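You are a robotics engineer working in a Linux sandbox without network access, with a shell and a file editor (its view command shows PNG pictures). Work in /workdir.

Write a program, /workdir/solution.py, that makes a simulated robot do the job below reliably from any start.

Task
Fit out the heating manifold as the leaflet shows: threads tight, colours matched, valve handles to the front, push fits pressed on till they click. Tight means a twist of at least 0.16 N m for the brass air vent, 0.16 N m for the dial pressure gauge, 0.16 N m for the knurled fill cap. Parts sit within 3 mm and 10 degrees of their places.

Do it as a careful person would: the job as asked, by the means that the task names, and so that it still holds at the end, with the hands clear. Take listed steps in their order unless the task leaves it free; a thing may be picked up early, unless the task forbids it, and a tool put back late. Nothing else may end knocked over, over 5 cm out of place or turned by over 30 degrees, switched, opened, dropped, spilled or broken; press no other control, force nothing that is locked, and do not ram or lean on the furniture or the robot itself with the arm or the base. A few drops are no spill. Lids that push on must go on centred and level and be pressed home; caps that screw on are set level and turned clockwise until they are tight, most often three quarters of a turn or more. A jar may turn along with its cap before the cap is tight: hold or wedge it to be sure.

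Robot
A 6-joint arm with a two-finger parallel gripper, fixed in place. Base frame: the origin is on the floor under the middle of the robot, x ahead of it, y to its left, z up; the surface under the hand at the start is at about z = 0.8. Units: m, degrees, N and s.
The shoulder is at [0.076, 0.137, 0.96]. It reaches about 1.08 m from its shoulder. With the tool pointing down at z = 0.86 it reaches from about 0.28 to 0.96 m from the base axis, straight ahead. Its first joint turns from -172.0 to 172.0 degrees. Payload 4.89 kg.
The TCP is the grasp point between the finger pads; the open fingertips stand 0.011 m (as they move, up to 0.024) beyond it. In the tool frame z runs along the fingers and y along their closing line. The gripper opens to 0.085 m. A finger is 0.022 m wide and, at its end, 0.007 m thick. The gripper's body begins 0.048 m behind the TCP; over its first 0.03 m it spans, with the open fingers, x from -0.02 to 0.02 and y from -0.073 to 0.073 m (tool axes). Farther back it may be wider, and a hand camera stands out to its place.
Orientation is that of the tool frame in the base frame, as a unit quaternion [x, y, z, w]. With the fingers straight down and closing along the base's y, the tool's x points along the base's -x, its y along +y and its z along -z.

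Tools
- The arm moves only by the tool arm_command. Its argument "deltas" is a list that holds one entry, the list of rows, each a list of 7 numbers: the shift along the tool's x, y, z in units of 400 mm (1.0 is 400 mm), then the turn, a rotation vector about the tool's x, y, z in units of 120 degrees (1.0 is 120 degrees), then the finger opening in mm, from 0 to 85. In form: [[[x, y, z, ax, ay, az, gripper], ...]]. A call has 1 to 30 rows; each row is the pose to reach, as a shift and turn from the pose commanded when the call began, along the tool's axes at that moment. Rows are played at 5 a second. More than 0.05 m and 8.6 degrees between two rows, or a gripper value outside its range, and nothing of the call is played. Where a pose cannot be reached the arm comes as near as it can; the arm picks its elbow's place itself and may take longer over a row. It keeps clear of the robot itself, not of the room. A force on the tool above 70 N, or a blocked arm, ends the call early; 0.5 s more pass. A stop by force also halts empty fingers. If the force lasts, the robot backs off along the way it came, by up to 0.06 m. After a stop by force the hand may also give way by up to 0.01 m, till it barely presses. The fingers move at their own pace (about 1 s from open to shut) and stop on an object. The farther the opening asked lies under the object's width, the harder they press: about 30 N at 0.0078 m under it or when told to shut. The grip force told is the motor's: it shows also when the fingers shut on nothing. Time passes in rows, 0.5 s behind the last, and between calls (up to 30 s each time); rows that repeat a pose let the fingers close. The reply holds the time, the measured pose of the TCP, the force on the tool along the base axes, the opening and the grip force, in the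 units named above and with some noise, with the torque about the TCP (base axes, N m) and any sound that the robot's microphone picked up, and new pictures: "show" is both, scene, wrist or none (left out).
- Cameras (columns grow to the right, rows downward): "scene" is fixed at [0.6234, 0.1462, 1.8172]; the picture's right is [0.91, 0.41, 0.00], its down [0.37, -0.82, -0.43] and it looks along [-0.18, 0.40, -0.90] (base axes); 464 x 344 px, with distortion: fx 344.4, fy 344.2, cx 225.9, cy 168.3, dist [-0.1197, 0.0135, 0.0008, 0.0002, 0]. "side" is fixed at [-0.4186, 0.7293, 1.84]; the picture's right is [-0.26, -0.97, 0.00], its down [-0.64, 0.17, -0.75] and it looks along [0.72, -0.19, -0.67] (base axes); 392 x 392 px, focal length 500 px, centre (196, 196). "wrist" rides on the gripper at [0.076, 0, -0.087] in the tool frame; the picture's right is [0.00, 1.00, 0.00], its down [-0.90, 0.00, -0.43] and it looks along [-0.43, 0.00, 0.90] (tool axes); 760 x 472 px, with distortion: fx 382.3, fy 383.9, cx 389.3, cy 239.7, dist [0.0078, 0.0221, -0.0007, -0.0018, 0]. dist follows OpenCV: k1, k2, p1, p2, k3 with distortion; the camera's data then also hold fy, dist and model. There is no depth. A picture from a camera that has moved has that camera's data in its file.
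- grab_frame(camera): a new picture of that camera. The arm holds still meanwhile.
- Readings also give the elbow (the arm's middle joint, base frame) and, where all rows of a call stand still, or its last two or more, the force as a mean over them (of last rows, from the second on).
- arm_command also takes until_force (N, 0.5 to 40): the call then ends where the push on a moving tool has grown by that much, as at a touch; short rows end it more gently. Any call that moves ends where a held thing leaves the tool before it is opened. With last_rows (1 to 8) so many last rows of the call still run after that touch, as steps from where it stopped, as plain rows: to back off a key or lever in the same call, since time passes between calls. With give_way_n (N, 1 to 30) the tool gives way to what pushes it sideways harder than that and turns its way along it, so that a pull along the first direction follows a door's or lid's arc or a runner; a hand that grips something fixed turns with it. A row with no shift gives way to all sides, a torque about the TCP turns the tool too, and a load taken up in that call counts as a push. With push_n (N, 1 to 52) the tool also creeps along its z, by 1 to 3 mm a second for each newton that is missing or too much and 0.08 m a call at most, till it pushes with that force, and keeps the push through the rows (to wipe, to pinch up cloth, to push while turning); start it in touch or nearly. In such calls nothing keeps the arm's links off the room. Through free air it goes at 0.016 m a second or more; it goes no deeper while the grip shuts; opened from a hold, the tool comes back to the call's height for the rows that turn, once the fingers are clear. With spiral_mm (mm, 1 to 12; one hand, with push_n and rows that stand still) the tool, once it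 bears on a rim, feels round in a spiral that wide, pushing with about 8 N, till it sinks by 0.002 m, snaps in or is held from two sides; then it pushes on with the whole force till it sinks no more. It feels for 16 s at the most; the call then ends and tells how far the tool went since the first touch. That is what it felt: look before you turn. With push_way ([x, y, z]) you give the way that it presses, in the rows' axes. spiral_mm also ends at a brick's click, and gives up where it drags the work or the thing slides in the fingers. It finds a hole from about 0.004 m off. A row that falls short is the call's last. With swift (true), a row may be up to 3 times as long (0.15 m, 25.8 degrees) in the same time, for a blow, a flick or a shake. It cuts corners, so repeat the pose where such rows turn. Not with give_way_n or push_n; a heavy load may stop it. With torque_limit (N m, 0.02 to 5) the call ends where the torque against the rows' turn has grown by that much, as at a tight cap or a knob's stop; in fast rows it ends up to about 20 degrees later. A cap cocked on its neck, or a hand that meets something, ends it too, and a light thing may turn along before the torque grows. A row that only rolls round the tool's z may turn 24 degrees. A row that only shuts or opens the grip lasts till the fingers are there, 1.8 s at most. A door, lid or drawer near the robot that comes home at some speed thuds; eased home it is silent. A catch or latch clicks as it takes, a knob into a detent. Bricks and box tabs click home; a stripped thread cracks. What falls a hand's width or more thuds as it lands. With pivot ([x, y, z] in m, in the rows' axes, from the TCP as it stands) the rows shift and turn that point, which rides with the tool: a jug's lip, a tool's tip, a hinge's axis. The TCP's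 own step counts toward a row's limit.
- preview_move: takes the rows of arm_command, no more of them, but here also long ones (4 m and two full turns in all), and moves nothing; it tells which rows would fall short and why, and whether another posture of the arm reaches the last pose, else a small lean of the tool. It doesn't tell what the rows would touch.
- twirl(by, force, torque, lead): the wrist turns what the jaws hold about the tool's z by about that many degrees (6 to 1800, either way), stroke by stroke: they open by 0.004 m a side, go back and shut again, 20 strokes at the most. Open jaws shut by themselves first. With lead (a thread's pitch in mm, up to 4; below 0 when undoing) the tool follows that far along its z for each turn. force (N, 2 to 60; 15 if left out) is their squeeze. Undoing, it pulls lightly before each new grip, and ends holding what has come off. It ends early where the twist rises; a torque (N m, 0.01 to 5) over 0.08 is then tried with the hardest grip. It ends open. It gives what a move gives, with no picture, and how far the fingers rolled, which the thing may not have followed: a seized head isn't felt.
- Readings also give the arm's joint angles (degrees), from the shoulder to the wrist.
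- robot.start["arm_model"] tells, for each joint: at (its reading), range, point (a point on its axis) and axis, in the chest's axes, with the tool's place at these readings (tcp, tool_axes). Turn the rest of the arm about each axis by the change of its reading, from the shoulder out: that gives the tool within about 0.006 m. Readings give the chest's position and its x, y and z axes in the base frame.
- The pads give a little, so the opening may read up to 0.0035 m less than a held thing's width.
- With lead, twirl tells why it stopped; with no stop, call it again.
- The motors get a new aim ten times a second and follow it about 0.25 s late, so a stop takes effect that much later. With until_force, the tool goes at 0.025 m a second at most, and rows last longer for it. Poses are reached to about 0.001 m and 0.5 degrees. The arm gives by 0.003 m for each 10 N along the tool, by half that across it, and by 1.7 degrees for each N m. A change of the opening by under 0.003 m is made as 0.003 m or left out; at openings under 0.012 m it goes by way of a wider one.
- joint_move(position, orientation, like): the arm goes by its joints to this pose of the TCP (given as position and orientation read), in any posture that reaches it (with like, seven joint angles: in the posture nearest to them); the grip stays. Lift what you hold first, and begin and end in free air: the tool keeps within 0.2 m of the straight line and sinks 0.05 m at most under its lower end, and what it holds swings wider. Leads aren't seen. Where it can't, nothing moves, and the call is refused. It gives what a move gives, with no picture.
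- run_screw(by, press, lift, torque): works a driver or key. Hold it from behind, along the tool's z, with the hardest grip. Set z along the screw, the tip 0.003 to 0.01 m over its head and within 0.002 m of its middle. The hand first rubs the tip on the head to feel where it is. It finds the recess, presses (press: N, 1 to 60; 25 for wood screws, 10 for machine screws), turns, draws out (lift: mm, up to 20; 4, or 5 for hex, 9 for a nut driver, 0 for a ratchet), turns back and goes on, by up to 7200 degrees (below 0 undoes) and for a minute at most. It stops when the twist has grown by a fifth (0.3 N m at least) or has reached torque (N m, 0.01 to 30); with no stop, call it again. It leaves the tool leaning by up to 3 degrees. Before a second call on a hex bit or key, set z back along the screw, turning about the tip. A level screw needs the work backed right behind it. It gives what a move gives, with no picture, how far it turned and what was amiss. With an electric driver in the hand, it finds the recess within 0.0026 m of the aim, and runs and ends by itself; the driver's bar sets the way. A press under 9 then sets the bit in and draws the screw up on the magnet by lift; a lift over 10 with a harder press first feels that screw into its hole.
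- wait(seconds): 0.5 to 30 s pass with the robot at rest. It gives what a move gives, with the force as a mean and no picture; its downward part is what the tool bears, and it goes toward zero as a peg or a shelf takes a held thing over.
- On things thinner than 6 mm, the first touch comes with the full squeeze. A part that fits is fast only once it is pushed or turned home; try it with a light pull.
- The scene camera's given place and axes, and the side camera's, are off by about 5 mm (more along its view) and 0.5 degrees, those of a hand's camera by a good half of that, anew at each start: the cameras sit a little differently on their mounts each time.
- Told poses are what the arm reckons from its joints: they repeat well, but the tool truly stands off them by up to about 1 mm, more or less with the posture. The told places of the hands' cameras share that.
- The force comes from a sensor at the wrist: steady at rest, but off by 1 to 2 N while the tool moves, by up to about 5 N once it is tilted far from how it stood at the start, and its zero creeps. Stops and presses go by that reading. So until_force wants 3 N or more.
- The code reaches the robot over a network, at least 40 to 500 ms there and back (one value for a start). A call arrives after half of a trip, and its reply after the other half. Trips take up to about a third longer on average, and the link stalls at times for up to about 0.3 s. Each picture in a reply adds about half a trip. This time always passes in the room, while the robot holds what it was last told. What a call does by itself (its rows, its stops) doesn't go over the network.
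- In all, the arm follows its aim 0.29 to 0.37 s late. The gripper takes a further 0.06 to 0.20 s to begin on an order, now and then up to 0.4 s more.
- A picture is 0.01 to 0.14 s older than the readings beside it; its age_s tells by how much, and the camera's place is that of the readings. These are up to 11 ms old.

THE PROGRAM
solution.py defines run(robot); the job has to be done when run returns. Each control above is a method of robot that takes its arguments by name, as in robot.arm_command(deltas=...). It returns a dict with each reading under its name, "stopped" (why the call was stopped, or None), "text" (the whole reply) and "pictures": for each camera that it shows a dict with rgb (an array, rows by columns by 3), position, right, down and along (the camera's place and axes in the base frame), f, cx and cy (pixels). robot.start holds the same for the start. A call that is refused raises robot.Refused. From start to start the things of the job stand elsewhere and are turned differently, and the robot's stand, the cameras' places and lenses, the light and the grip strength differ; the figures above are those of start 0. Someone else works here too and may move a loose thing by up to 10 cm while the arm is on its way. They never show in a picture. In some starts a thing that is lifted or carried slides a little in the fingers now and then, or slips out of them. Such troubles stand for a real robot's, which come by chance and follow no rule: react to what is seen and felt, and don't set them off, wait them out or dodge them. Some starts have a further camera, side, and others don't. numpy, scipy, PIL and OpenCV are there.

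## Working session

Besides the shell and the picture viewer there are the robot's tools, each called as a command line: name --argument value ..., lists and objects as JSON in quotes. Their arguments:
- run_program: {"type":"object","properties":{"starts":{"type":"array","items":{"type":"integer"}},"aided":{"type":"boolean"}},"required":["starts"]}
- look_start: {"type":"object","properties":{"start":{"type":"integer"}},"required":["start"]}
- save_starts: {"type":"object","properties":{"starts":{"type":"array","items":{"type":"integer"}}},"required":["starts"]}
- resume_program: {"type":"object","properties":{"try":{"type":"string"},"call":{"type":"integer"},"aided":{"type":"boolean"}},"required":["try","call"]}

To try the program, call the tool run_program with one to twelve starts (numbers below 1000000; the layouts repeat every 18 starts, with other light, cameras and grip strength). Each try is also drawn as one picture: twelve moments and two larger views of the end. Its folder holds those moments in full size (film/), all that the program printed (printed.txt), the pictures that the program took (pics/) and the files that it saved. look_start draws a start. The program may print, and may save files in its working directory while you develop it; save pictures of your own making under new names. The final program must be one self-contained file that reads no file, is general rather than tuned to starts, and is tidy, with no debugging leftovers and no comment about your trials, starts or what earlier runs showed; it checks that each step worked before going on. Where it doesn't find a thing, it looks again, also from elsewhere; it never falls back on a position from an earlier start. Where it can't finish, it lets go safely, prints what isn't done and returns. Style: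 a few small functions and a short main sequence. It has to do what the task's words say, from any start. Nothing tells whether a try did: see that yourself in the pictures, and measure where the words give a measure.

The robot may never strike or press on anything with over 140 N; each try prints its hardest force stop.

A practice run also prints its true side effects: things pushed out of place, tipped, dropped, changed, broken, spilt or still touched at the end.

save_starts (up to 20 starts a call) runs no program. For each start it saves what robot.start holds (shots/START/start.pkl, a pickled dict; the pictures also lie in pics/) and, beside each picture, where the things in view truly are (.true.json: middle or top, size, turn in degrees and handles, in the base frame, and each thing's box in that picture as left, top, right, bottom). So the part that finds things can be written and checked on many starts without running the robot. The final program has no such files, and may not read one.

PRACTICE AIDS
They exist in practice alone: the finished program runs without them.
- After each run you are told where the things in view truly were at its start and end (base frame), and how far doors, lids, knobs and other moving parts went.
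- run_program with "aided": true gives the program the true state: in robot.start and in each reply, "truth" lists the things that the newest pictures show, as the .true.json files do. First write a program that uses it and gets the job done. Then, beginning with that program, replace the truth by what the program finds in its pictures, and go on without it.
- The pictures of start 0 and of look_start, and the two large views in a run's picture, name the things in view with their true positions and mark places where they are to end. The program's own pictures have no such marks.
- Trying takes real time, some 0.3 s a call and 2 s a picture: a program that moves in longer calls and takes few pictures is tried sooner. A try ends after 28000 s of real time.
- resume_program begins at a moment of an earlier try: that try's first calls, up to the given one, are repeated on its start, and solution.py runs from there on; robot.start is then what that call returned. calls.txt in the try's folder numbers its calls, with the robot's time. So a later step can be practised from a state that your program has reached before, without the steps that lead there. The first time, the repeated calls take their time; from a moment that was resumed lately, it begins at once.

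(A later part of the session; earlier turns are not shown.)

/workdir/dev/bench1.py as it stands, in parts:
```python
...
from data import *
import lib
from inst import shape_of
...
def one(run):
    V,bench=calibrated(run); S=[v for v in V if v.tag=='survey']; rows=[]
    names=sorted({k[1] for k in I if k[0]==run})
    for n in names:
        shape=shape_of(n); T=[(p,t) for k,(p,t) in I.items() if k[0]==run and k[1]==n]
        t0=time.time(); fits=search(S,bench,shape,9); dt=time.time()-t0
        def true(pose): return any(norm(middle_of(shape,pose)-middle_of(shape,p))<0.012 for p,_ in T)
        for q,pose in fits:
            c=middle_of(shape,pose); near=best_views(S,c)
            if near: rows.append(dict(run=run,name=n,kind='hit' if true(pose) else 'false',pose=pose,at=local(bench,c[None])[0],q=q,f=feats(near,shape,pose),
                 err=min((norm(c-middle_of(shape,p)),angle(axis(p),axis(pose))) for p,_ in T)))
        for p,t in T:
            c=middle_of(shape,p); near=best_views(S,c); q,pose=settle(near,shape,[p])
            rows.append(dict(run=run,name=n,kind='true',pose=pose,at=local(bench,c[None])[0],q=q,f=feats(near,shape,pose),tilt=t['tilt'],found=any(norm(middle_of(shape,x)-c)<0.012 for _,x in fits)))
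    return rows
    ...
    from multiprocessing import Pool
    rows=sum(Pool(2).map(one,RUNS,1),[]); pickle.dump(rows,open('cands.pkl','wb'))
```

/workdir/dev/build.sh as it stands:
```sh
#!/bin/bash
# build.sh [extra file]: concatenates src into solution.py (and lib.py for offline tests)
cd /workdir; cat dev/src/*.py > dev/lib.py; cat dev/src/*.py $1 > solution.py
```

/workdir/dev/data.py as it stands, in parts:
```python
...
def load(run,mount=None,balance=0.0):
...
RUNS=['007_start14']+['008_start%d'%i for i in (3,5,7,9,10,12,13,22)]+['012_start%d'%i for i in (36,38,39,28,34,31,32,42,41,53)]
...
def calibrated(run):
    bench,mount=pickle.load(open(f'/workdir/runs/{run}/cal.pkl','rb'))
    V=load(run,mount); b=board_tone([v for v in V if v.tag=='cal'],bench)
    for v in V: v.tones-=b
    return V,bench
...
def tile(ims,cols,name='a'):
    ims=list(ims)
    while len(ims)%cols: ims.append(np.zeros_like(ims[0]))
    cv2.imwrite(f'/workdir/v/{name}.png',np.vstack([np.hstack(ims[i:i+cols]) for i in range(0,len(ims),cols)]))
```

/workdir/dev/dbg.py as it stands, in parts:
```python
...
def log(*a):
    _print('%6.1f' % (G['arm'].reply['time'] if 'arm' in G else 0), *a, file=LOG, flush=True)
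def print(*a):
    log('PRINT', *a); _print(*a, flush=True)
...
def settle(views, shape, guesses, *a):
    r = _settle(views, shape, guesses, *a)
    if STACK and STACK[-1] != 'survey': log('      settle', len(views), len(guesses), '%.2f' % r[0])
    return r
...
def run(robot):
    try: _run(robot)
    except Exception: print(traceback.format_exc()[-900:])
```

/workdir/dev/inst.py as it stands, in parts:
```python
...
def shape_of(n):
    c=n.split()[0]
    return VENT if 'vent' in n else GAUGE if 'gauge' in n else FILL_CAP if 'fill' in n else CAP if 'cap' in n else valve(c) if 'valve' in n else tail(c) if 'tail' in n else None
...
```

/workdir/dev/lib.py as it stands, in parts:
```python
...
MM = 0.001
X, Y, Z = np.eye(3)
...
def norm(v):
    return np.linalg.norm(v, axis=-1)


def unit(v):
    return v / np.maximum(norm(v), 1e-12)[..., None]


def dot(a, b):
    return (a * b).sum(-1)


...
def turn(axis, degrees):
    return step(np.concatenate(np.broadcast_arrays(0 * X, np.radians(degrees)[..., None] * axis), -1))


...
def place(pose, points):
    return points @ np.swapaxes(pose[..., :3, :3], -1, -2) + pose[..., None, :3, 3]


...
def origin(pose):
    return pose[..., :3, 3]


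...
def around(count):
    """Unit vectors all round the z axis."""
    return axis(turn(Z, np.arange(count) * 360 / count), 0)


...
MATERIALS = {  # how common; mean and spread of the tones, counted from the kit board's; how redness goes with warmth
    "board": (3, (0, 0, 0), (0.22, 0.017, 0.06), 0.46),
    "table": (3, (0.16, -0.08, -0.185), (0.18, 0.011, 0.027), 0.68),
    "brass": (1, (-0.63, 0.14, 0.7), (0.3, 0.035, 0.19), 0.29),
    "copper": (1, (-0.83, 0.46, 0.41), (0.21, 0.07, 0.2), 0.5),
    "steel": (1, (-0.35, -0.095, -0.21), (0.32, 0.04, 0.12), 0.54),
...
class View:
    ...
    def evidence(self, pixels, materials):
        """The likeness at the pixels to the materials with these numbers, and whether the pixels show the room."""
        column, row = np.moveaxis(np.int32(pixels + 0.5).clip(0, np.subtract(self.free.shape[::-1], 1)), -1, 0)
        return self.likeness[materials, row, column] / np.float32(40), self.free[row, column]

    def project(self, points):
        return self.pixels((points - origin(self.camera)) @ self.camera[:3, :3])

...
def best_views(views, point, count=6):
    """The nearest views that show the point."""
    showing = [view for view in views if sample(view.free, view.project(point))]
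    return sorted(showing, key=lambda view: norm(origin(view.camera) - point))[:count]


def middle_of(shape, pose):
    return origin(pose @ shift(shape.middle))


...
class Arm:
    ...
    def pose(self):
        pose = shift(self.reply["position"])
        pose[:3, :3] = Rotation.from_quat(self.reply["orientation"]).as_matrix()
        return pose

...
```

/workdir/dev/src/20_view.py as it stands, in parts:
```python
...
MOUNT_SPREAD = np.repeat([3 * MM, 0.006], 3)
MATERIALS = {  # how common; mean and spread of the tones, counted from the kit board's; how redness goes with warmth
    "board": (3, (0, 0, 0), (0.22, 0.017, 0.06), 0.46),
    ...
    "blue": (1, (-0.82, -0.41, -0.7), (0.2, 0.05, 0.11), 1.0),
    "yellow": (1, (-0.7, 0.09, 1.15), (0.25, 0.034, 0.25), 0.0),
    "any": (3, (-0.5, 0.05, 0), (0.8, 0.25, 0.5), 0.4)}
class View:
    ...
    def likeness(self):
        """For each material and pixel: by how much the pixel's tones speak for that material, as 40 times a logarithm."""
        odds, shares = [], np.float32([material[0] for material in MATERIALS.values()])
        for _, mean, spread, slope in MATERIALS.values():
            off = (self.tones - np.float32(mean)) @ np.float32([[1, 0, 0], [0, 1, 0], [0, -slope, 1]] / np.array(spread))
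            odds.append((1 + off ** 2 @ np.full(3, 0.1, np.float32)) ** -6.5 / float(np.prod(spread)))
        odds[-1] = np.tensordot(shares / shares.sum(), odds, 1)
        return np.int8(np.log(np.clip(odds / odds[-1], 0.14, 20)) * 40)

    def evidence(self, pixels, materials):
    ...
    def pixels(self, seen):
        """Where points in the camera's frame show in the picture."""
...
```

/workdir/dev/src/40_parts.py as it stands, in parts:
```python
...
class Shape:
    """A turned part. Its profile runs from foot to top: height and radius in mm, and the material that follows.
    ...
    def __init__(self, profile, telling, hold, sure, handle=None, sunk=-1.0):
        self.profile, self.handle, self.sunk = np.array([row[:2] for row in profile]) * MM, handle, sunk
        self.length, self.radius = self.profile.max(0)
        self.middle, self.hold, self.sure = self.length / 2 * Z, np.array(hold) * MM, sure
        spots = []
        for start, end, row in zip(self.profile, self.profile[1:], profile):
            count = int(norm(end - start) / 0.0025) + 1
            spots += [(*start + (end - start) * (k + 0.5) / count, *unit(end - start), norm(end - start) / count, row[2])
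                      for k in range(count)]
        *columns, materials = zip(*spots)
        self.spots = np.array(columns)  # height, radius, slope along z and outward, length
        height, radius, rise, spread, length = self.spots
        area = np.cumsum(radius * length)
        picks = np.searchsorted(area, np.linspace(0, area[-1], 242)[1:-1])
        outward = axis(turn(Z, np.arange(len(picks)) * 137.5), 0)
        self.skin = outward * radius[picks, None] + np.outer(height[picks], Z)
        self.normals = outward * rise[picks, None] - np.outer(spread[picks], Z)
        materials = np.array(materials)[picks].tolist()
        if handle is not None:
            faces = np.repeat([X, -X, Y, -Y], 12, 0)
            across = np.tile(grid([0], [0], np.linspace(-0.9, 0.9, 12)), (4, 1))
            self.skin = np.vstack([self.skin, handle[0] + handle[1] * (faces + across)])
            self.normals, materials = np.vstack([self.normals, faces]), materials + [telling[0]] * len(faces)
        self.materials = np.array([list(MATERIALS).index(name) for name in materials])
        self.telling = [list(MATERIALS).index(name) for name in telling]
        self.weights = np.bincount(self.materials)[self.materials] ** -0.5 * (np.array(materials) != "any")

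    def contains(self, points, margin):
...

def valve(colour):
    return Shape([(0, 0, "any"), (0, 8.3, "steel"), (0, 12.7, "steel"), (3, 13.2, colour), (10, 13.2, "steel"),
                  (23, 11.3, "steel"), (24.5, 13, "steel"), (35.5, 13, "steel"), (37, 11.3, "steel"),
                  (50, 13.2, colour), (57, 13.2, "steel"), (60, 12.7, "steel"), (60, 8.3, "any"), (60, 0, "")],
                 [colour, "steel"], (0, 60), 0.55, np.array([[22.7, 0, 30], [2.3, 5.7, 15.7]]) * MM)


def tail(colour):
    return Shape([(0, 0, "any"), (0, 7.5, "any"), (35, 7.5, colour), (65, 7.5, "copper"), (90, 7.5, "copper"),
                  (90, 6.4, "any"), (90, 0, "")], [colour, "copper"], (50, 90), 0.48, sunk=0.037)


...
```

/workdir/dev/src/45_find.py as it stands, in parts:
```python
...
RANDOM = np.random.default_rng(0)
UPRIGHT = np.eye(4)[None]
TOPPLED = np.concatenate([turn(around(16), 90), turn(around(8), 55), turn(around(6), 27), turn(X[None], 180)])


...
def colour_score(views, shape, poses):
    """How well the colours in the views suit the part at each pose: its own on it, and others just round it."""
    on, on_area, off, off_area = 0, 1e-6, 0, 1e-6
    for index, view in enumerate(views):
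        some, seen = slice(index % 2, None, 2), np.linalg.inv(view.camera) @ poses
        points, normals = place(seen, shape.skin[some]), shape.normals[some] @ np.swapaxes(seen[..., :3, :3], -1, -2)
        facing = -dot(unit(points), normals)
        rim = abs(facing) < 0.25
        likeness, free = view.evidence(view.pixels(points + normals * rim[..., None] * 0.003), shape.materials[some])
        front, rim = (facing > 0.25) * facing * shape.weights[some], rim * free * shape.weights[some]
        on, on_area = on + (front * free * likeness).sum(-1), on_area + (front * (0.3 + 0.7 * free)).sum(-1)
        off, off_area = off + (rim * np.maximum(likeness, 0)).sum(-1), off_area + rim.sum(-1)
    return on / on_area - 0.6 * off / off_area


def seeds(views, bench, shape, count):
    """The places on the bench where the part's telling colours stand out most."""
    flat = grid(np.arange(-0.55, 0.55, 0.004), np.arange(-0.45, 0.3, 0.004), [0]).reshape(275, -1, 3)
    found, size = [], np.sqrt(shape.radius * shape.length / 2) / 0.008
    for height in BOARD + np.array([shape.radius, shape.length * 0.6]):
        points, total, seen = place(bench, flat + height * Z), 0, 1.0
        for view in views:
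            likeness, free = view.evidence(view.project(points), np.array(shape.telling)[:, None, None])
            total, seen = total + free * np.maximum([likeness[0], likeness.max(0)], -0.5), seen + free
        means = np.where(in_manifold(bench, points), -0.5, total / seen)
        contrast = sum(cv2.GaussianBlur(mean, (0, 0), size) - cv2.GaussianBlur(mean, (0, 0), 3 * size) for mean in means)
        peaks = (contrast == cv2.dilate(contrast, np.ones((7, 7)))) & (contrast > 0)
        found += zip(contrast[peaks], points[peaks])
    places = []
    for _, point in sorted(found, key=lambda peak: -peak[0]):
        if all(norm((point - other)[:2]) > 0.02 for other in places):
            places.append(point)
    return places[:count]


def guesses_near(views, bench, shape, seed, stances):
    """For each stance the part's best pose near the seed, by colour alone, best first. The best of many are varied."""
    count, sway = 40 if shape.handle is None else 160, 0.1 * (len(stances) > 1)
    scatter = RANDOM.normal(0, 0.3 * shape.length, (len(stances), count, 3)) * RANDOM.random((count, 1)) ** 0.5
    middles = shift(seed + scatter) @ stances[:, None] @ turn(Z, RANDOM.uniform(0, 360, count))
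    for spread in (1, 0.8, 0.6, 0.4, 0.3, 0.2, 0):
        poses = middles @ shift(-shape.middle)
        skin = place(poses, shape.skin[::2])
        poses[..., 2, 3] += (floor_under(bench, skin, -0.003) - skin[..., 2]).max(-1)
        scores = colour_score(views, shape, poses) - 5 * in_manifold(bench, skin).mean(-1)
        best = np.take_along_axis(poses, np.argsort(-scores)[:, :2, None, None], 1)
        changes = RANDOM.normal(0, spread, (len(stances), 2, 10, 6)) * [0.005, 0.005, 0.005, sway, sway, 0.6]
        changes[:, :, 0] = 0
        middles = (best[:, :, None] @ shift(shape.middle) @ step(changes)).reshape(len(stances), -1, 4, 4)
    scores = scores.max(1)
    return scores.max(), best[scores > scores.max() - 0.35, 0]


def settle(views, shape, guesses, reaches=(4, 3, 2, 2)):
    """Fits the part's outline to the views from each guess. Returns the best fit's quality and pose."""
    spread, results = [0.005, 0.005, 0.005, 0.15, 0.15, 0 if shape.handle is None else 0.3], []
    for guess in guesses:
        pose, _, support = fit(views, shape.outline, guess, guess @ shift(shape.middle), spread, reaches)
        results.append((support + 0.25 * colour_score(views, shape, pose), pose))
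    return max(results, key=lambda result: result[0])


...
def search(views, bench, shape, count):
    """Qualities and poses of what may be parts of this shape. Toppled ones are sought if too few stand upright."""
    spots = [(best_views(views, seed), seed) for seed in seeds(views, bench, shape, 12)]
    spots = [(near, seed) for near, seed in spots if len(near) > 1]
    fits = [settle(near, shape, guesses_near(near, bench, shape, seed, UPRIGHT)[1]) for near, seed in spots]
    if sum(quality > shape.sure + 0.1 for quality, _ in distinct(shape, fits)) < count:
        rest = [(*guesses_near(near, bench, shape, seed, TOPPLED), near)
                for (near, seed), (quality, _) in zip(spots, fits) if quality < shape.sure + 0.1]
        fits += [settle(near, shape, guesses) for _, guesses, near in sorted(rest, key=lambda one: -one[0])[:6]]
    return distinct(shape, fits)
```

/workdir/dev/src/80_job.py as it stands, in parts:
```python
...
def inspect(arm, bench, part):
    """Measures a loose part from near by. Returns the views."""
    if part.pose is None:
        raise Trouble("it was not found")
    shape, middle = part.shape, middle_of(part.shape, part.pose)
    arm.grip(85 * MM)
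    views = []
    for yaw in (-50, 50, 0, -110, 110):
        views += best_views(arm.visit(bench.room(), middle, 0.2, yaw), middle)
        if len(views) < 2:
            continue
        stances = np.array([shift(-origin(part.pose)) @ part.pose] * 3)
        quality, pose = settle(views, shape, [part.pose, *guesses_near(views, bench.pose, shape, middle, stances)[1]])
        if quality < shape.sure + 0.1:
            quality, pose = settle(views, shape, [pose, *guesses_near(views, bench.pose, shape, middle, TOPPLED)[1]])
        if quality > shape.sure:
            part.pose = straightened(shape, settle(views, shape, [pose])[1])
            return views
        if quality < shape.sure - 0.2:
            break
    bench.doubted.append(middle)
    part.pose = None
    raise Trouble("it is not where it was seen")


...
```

View /workdir/v/a.png

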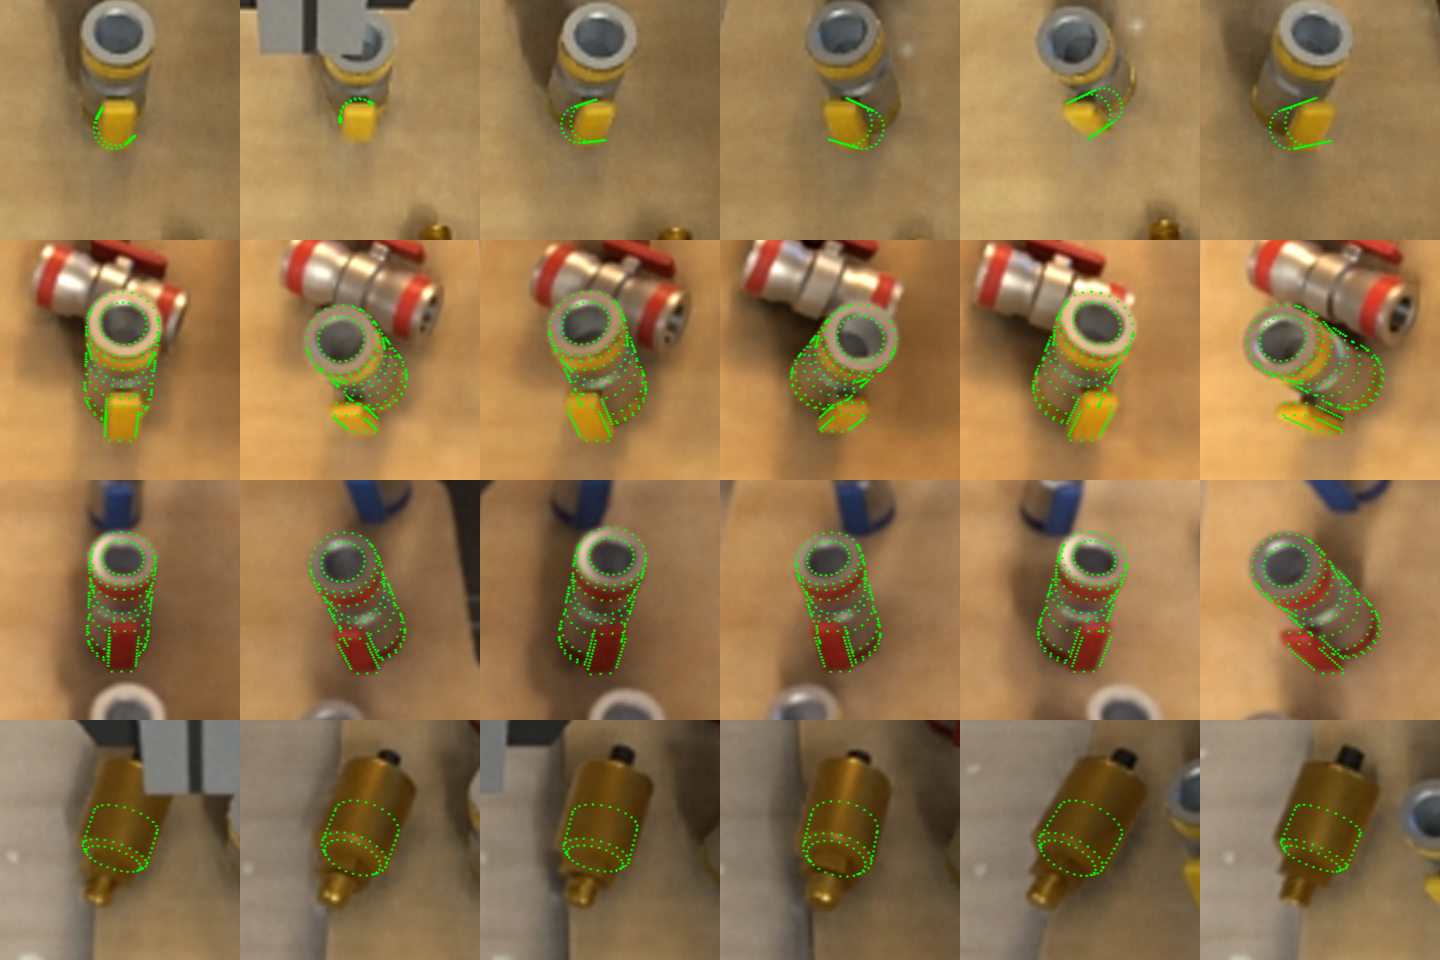

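```bash
cd /workdir/dev; python - <<'E'
p='src/40_parts.py'; s=open(p).read()
a=s.index('def valve(colour):'); b=s.index('def tail(colour):')
s=s[:a]+'''def valve(colour):
    """Its waist is given as any material, since it mirrors what is round it."""
    return Shape([(0, 0, "any"), (0, 8.3, "steel"), (0, 12.7, "steel"), (3, 13.2, colour), (10, 13.2, "any"),
                  (23, 11.3, "any"), (24.5, 13, "any"), (35.5, 13, "any"), (37, 11.3, "any"),
                  (50, 13.2, colour), (57, 13.2, "steel"), (60, 12.7, "steel"), (60, 8.3, "any"), (60, 0, "")],
                 [colour, "steel"], (0, 60), 0.55, np.array([[22.7, 0, 30], [2.3, 5.7, 15.7]]) * MM)


'''+s[b:]
open(p,'w').write(s)
p='src/45_find.py'; s=open(p).read()
s=s.replace('''TOPPLED = np.concatenate([turn(around(16), 90), turn(around(8), 55), turn(around(6), 27), turn(X[None], 180)])
''','''

def toppled(shape):
    """The other stances that the part may rest in: lying, leaning and, if it is squat, upside down."""
    stances = np.concatenate([turn(around(16), 90), turn(around(8), 55), turn(around(6), 27), turn(X[None], 180)])
    return stances if shape.length < 3 * shape.radius else stances[:-1]
''').replace('seed, TOPPLED)','seed, toppled(shape))')
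s=s.replace('''def seeds(views''','''def bare_share(views, shape, pose):
    """The share of the part's surroundings in the views that is bare board or table."""
    points, normals, bare, shown = place(pose, shape.skin), shape.normals @ pose[:3, :3].T, 0, 1
    for view in views:
        rim = abs(dot(unit(points - origin(view.camera)), normals)) < 0.25
        likeness, free = view.evidence(view.project(points[rim] + 0.007 * normals[rim]), np.array([[0], [1]]))
        bare, shown = bare + (free * (likeness.max(0) > 0)).sum(), shown + free.sum()
    return bare / shown


def seeds(views''')
s=s.replace("results.append((support + 0.25 * colour_score(views, shape, pose), pose))","results.append((support + 0.25 * colour_score(views, shape, pose) + 0.3 * bare_share(views, shape, pose), pose))")
open(p,'w').write(s)
p='src/80_job.py'; s=open(p).read()
s=s.replace('middle, TOPPLED)','middle, toppled(shape))')
open(p,'w').write(s)
p='bench1.py'; s=open(p).read()
s=s.replace("names=sorted({k[1] for k in I if k[0]==run})","names=sorted({k[1] for k in I if k[0]==run and any(w in k[1] for w in sys.argv[1:])})").replace("import lib","import lib,sys")
s=s.replace("fits=search(S,bench,shape,9)","fits=search(S,bench,shape,9)")
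s=s.replace("rows=sum(Pool(2).map(one,RUNS,1),[]);","rows=sum(Pool(2).map(one,RUNS,1),[])+[r for r in pickle.load(open('cands.pkl','rb')) if not any(w in r['name'] for w in sys.argv[1:])];")
open(p,'w').write(s)
E
cd ..; dev/build.sh dev/dbg.py; cd dev; time OMP_NUM_THREADS=1 OPENBLAS_NUM_THREADS=1 timeout 570 python bench1.py valve; python t5.py | sed -n '/== valve/,/== tail/p'
```

```text
== valve 57 missed [('start3', 'red pu', 90), ('start12', 'red pu', 0), ('start13', 'yellow', 90), ('start39', 'red pu', 90), ('start31', 'yellow', 90), ('start41', 'yellow', 0)] bad hits [('start14', np.float64(0.59), [0.006, 1.132]), ('start7', np.float64(0.44), [0.01, 1.104]), ('start36', np.float64(0.63), [0.005, 2.3]), ('start36', np.float64(0.56), [0.009, 23.064]), ('start38', np.float64(0.62), [0.006, 1.956]), ('start28', np.float64(0.62), [0.005, 1.774])]
  true min [0.379 0.177 0.346 0.431 0.481] med [0.555 0.815 0.666 0.801 0.935]
   [1, 0.25, 0, 0, 0] true low [0.534 0.545 0.568] med 0.77 false high [0.789 0.747 0.746 0.744]
   [1, 0.25, 0, 0.3, 0] true low [0.733 0.74  0.814] med 1.00 false high [0.924 0.884 0.877 0.877]
   [1, 0.25, 0, 0.5, 0] true low [0.866 0.87  0.934] med 1.16 false high [1.013 0.992 0.978 0.976]
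   [1, 0.35, 0, 0.3, 0.2] true low [0.919 0.94  1.017] med 1.28 false high [1.256 1.228 1.205 1.203]
   [1, 0.15, 0, 0.3, 0.2] true low [0.816 0.852 0.871] med 1.11 false high [0.818 0.789 0.787 0.783]
   false start32 yellow [449.  57.   9.] [0.205 2.336 0.408 0.449 0.494]
   false start39 red pu [449.  58.   9.] [0.171 2.201 0.528 0.542 0.619]
   false start5 red pu [451.  59.   9.] [0.184 2.167 0.455 0.506 0.539]
   true  start13 yellow [-232.  -52.    6.] [0.379 0.62  0.724 0.665 0.727] 90
   true  start39 yellow [-262.  -69.   24.] [0.485 0.237 0.538 0.65  0.778] 0
== tail 57 missed [] bad hits []
real	8m52.903s
user	16m0.781s
sys	0m43.060s
```

```bash
cd /workdir/dev; cat > t6.py <<'E'
from data import *
from inst import shape_of
R=pickle.load(open('cands.pkl','rb')); names=list(MATERIALS)
def pick_(run,name,kind): return max([r for r in R if run==r['run'][4:] and r['name'].startswith(name) and r['kind']==kind],key=lambda r:r['q'])
ims=[]
for r in [pick_('start39','yellow push','true'),pick_('start41','red push','true'),pick_('start39','red push','true'),pick_('start13','yellow push','true')]:
    V,bench=calibrated(r['run']); S=shape_of(r['name']); p=r['pose']; c=middle_of(S,p)
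    near=best_views([v for v in V if v.tag=='survey'],c)
    pts=place(p,S.skin); nr=S.normals@p[:3,:3].T
    for v in near[:3]:
        f=-dot(unit(pts-origin(v.camera)),nr); ok=(f>0.25)&(S.weights>0)
        L,_=v.evidence(v.project(pts),S.materials)
        im=cv2.resize(v.raw[...,::-1],None,fx=5,fy=5,interpolation=cv2.INTER_CUBIC)
        for q,l,m in zip(v.project(pts[ok]),L[ok],S.materials[ok]): cv2.circle(im,tuple(int(x) for x in (q+0.5)*5),3 if names[m]!='steel' else 2,(0,255,0) if l>0.5 else (255,255,255) if l>-0.5 else (255,0,255),-1)
        cc=(v.project(c)+0.5)*5; ims.append(cv2.getRectSubPix(im,(350,350),(float(cc[0]),float(cc[1])))[::-1,::-1])
tile(ims,6)
E
python t6.py
```

```text
(no output)
```

View /workdir/v/a.png

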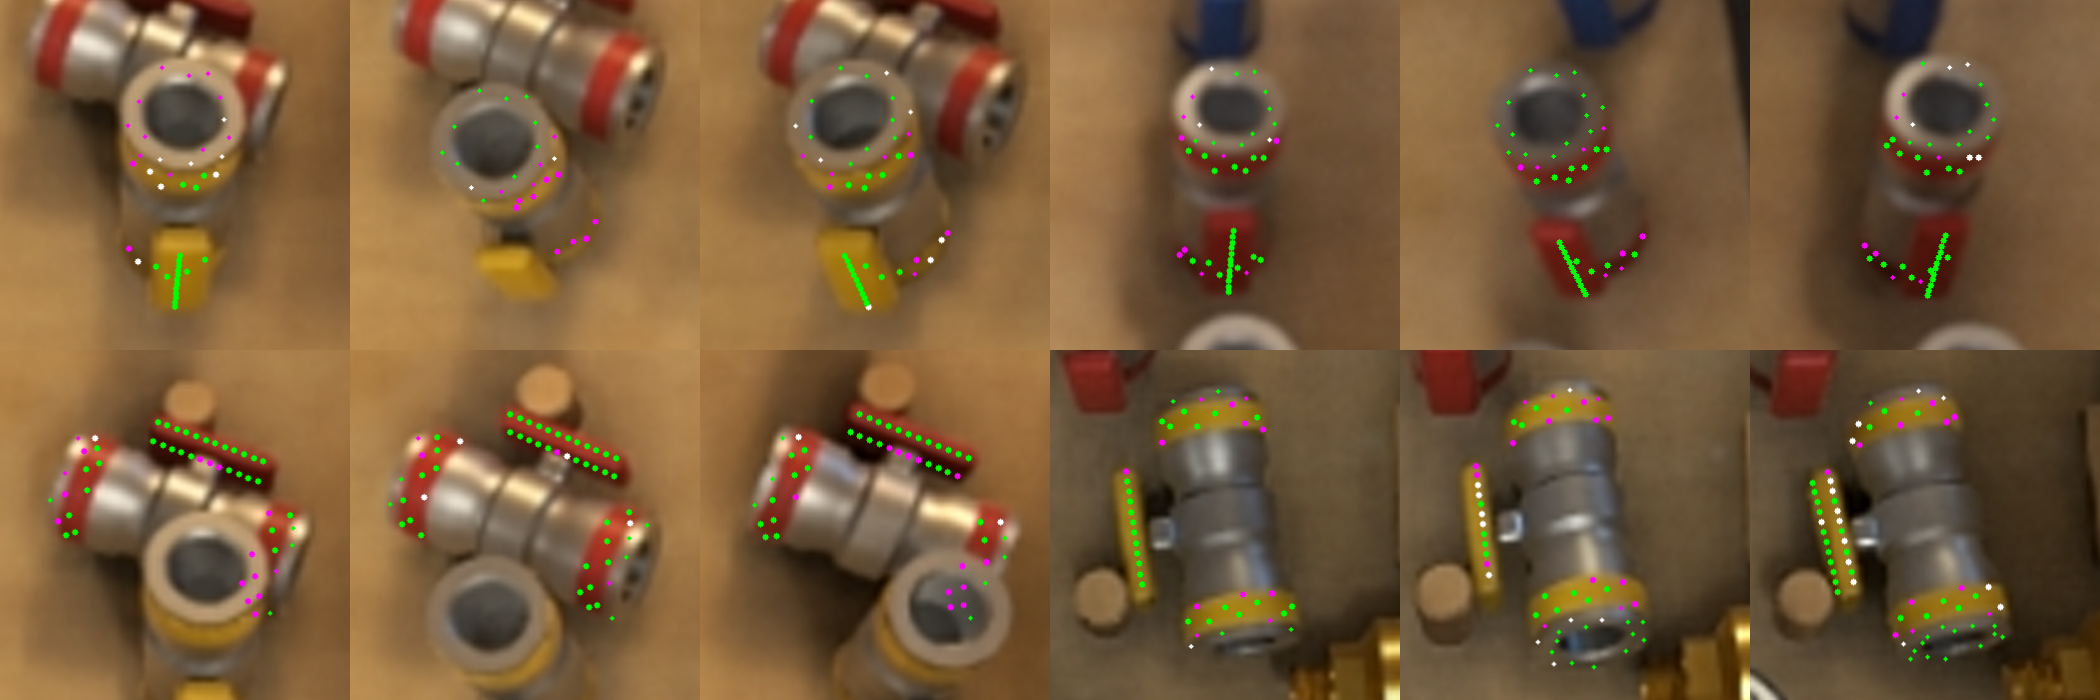

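```bash
cd /workdir/dev; python - <<'E'
p='src/40_parts.py'; s=open(p).read()
a=s.index('def valve(colour):'); b=s.index('def tail(colour):')
s=s[:a]+'''def valve(colour):
    return Shape([(0, 0, "any"), (0, 8.3, "steel"), (0, 12.7, "steel"), (3, 13.2, colour), (10, 13.2, "steel"),
                  (23, 11.3, "steel"), (24.5, 13, "steel"), (35.5, 13, "steel"), (37, 11.3, "steel"),
                  (50, 13.2, colour), (57, 13.2, "steel"), (60, 12.7, "steel"), (60, 8.3, "any"), (60, 0, "")],
                 [colour, "steel"], (0, 60), 0.55, np.array([[22.7, 0, 30], [2.3, 5.7, 15.7]]) * MM)


'''+s[b:]
s=s.replace('''        self.weights = np.bincount(self.materials)[self.materials] ** -0.5 * (np.array(materials) != "any")
''','''        self.patches = np.float32([np.equal(materials, name) for name in sorted(set(materials) - {"any"})]).T
''')
open(p,'w').write(s)
p='src/45_find.py'; s=open(p).read()
a=s.index('    on, on_area, off, off_area = 0'); b=s.index('def bare_share')
s=s[:a]+'''    sizes = shape.patches.sum(0)
    sums = np.zeros((4,) + poses.shape[:-2] + sizes.shape)
    for index, view in enumerate(views):
        some, seen = slice(index % 2, None, 2), np.linalg.inv(view.camera) @ poses
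        points, normals = place(seen, shape.skin[some]), shape.normals[some] @ np.swapaxes(seen[..., :3, :3], -1, -2)
        facing = -dot(unit(points), normals)
        front, rim = (facing > 0.25) * facing, abs(facing) < 0.25
        likeness, free = view.evidence(view.pixels(points + normals * rim[..., None] * 0.003), shape.materials[some])
        sums += np.stack([front * free * likeness, front * (0.3 + 0.7 * free),
                          rim * free * np.maximum(likeness, 0), rim * free]) @ shape.patches[some]
    on, off = sums[::2] / (sums[1::2] + 0.01 * len(views) * sizes)
    return (on - 0.6 * off) @ (sizes ** 0.5 / (sizes ** 0.5).sum())


'''+s[b:]
s=s.replace("UPRIGHT = np.eye(4)[None]","UPRIGHT = turn(Z, np.zeros(5))")
s=s.replace("sway = 40 if shape.handle is None else 160, 0.1 * (len(stances) > 1)","sway = 40 if shape.handle is None else 160, 0.1 * (stances is not UPRIGHT)")
s=s.replace("    return scores.max(), best[scores > scores.max() - 0.35, 0]","""    return scores.max(), best[np.argsort(-scores)[:1 if stances is UPRIGHT else 6], 0]""")
open(p,'w').write(s)
p='src/20_view.py'; s=open(p).read()
s=s.replace('''        return np.int8(np.log(np.clip(odds / odds[-1], 0.14, 20)) * 40)
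''','''        likeness = np.int8(np.log(np.clip(odds / odds[-1], 0.14, 20)) * 40)
        for index, name in enumerate(MATERIALS):
            if name in COLOURS:
                likeness[index] = cv2.dilate(np.int16(likeness[index]), np.ones((3, 3)))
            if name == "steel":
                likeness[index] = np.maximum(likeness[index], -25)
        return likeness
''')
s=s.replace("MATERIALS = {",'COLOURS = ("red", "blue", "yellow")\nMATERIALS = {')
open(p,'w').write(s)
E
cd ..; dev/build.sh dev/dbg.py; cd dev; cat > bench2.py <<'E'
# can guesses_near + settle find each true part from its nearest seeds?
from data import *
import sys
from inst import shape_of
I=pickle.load(open('inst.pkl','rb'))
def one(run):
    V,bench=calibrated(run); S=[v for v in V if v.tag=='survey']; out=[]
    for (r,n,_),(p,t) in I.items():
        if r!=run or not any(w in n for w in sys.argv[1:]): continue
        shape=shape_of(n); c=middle_of(shape,p); sd=seeds(S,bench,shape,12)
        mine=[(i,s) for i,s in enumerate(sd) if norm((s-c)[:2])<0.04]; ok=0; t0=time.time(); N=3 if t['tilt'] else 2
        for rep in range(N):
            good=False
            for i,s in mine:
                near=best_views(S,s); q,pose=settle(near,shape,guesses_near(near,bench,shape,s,toppled(shape) if t['tilt'] else UPRIGHT)[1])
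                good|=norm(middle_of(shape,pose)-c)<0.004
            ok+=good
        near=best_views(S,c); q,pose=settle(near,shape,[p])
        if ok<N or t['tilt'] and shape.handle is not None: print(run[4:],n[:12],t['tilt'],'%d/%d'%(ok,N),'seeds',[(i,round(norm((s-c)[:2])*1e3)) for i,s in mine],'q %.2f colour %.2f'%(q,colour_score(near,shape,pose)),'%.1fs'%((time.time()-t0)/N),flush=True)
        out.append(q)
    return out
if __name__=='__main__':
    from multiprocessing import Pool
    print(np.sort(sum(Pool(2).map(one,RUNS,1),[]))[:12])
E
time OMP_NUM_THREADS=1 OPENBLAS_NUM_THREADS=1 timeout 570 python bench2.py valve
```

```text
start3 red push fit 90 3/3 seeds [(1, 21), (3, 20), (7, 13)] q 0.91 colour 1.28 5.0s
start12 blue push fi 90 3/3 seeds [(3, 16), (4, 29), (5, 31)] q 0.94 colour 1.34 5.0s
start13 yellow push  90 3/3 seeds [(4, 19), (5, 22), (7, 23)] q 0.91 colour 1.37 5.1s
start36 yellow push  0 1/2 seeds [(5, 21)] q 0.83 colour 0.49 0.3s
start38 yellow push  0 0/2 seeds [(4, 21)] q 0.86 colour 0.61 0.3s
start28 yellow push  0 0/2 seeds [(3, 20)] q 0.93 colour 0.62 0.3s
start39 red push fit 90 3/3 seeds [(1, 20), (5, 13)] q 0.91 colour 1.20 3.4s
start42 yellow push  0 1/2 seeds [(3, 20)] q 0.98 colour 0.72 0.3s
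start31 yellow push  90 3/3 seeds [(5, 20), (7, 24)] q 0.90 colour 1.41 3.4s
start41 yellow push  0 0/2 seeds [(3, 20)] q 0.86 colour 0.54 0.3s
start53 yellow push  0 0/2 seeds [(2, 20)] q 0.97 colour 0.61 0.3s
[0.781 0.827 0.829 0.84  0.856 0.865 0.876 0.889 0.897 0.899 0.91  0.91 ]
real	1m17.282s
user	2m22.714s
sys	0m5.056s
```

```bash
cd /workdir/dev; sed -i 's/"yellow": (1, (-0.7, 0.09, 1.15), (0.25, 0.034, 0.25), 0.0)/"yellow": (1, (-0.62, 0.085, 1.0), (0.28, 0.034, 0.35), 0.05)/' src/20_view.py; sed -i 's/best\[np.argsort(-scores)\[:1 if stances is UPRIGHT else 6\], 0\]/best[np.argsort(-scores)[:6], 0]/' src/45_find.py; cd ..; dev/build.sh dev/dbg.py; cd dev; time OMP_NUM_THREADS=1 OPENBLAS_NUM_THREADS=1 timeout 570 python bench2.py "yellow push"
```

```text
start13 yellow push  90 3/3 seeds [(4, 19), (10, 22)] q 0.90 colour 1.32 3.5s
start41 yellow push  0 1/2 seeds [(2, 20)] q 0.87 colour 0.59 0.6s
start31 yellow push  90 3/3 seeds [(3, 20), (8, 27), (10, 22)] q 0.88 colour 1.32 5.1s
[0.798 0.845 0.856 0.868 0.87  0.876 0.881 0.896 0.9   0.914 0.919 0.929]
real	0m46.786s
user	1m25.525s
sys	0m3.088s
```

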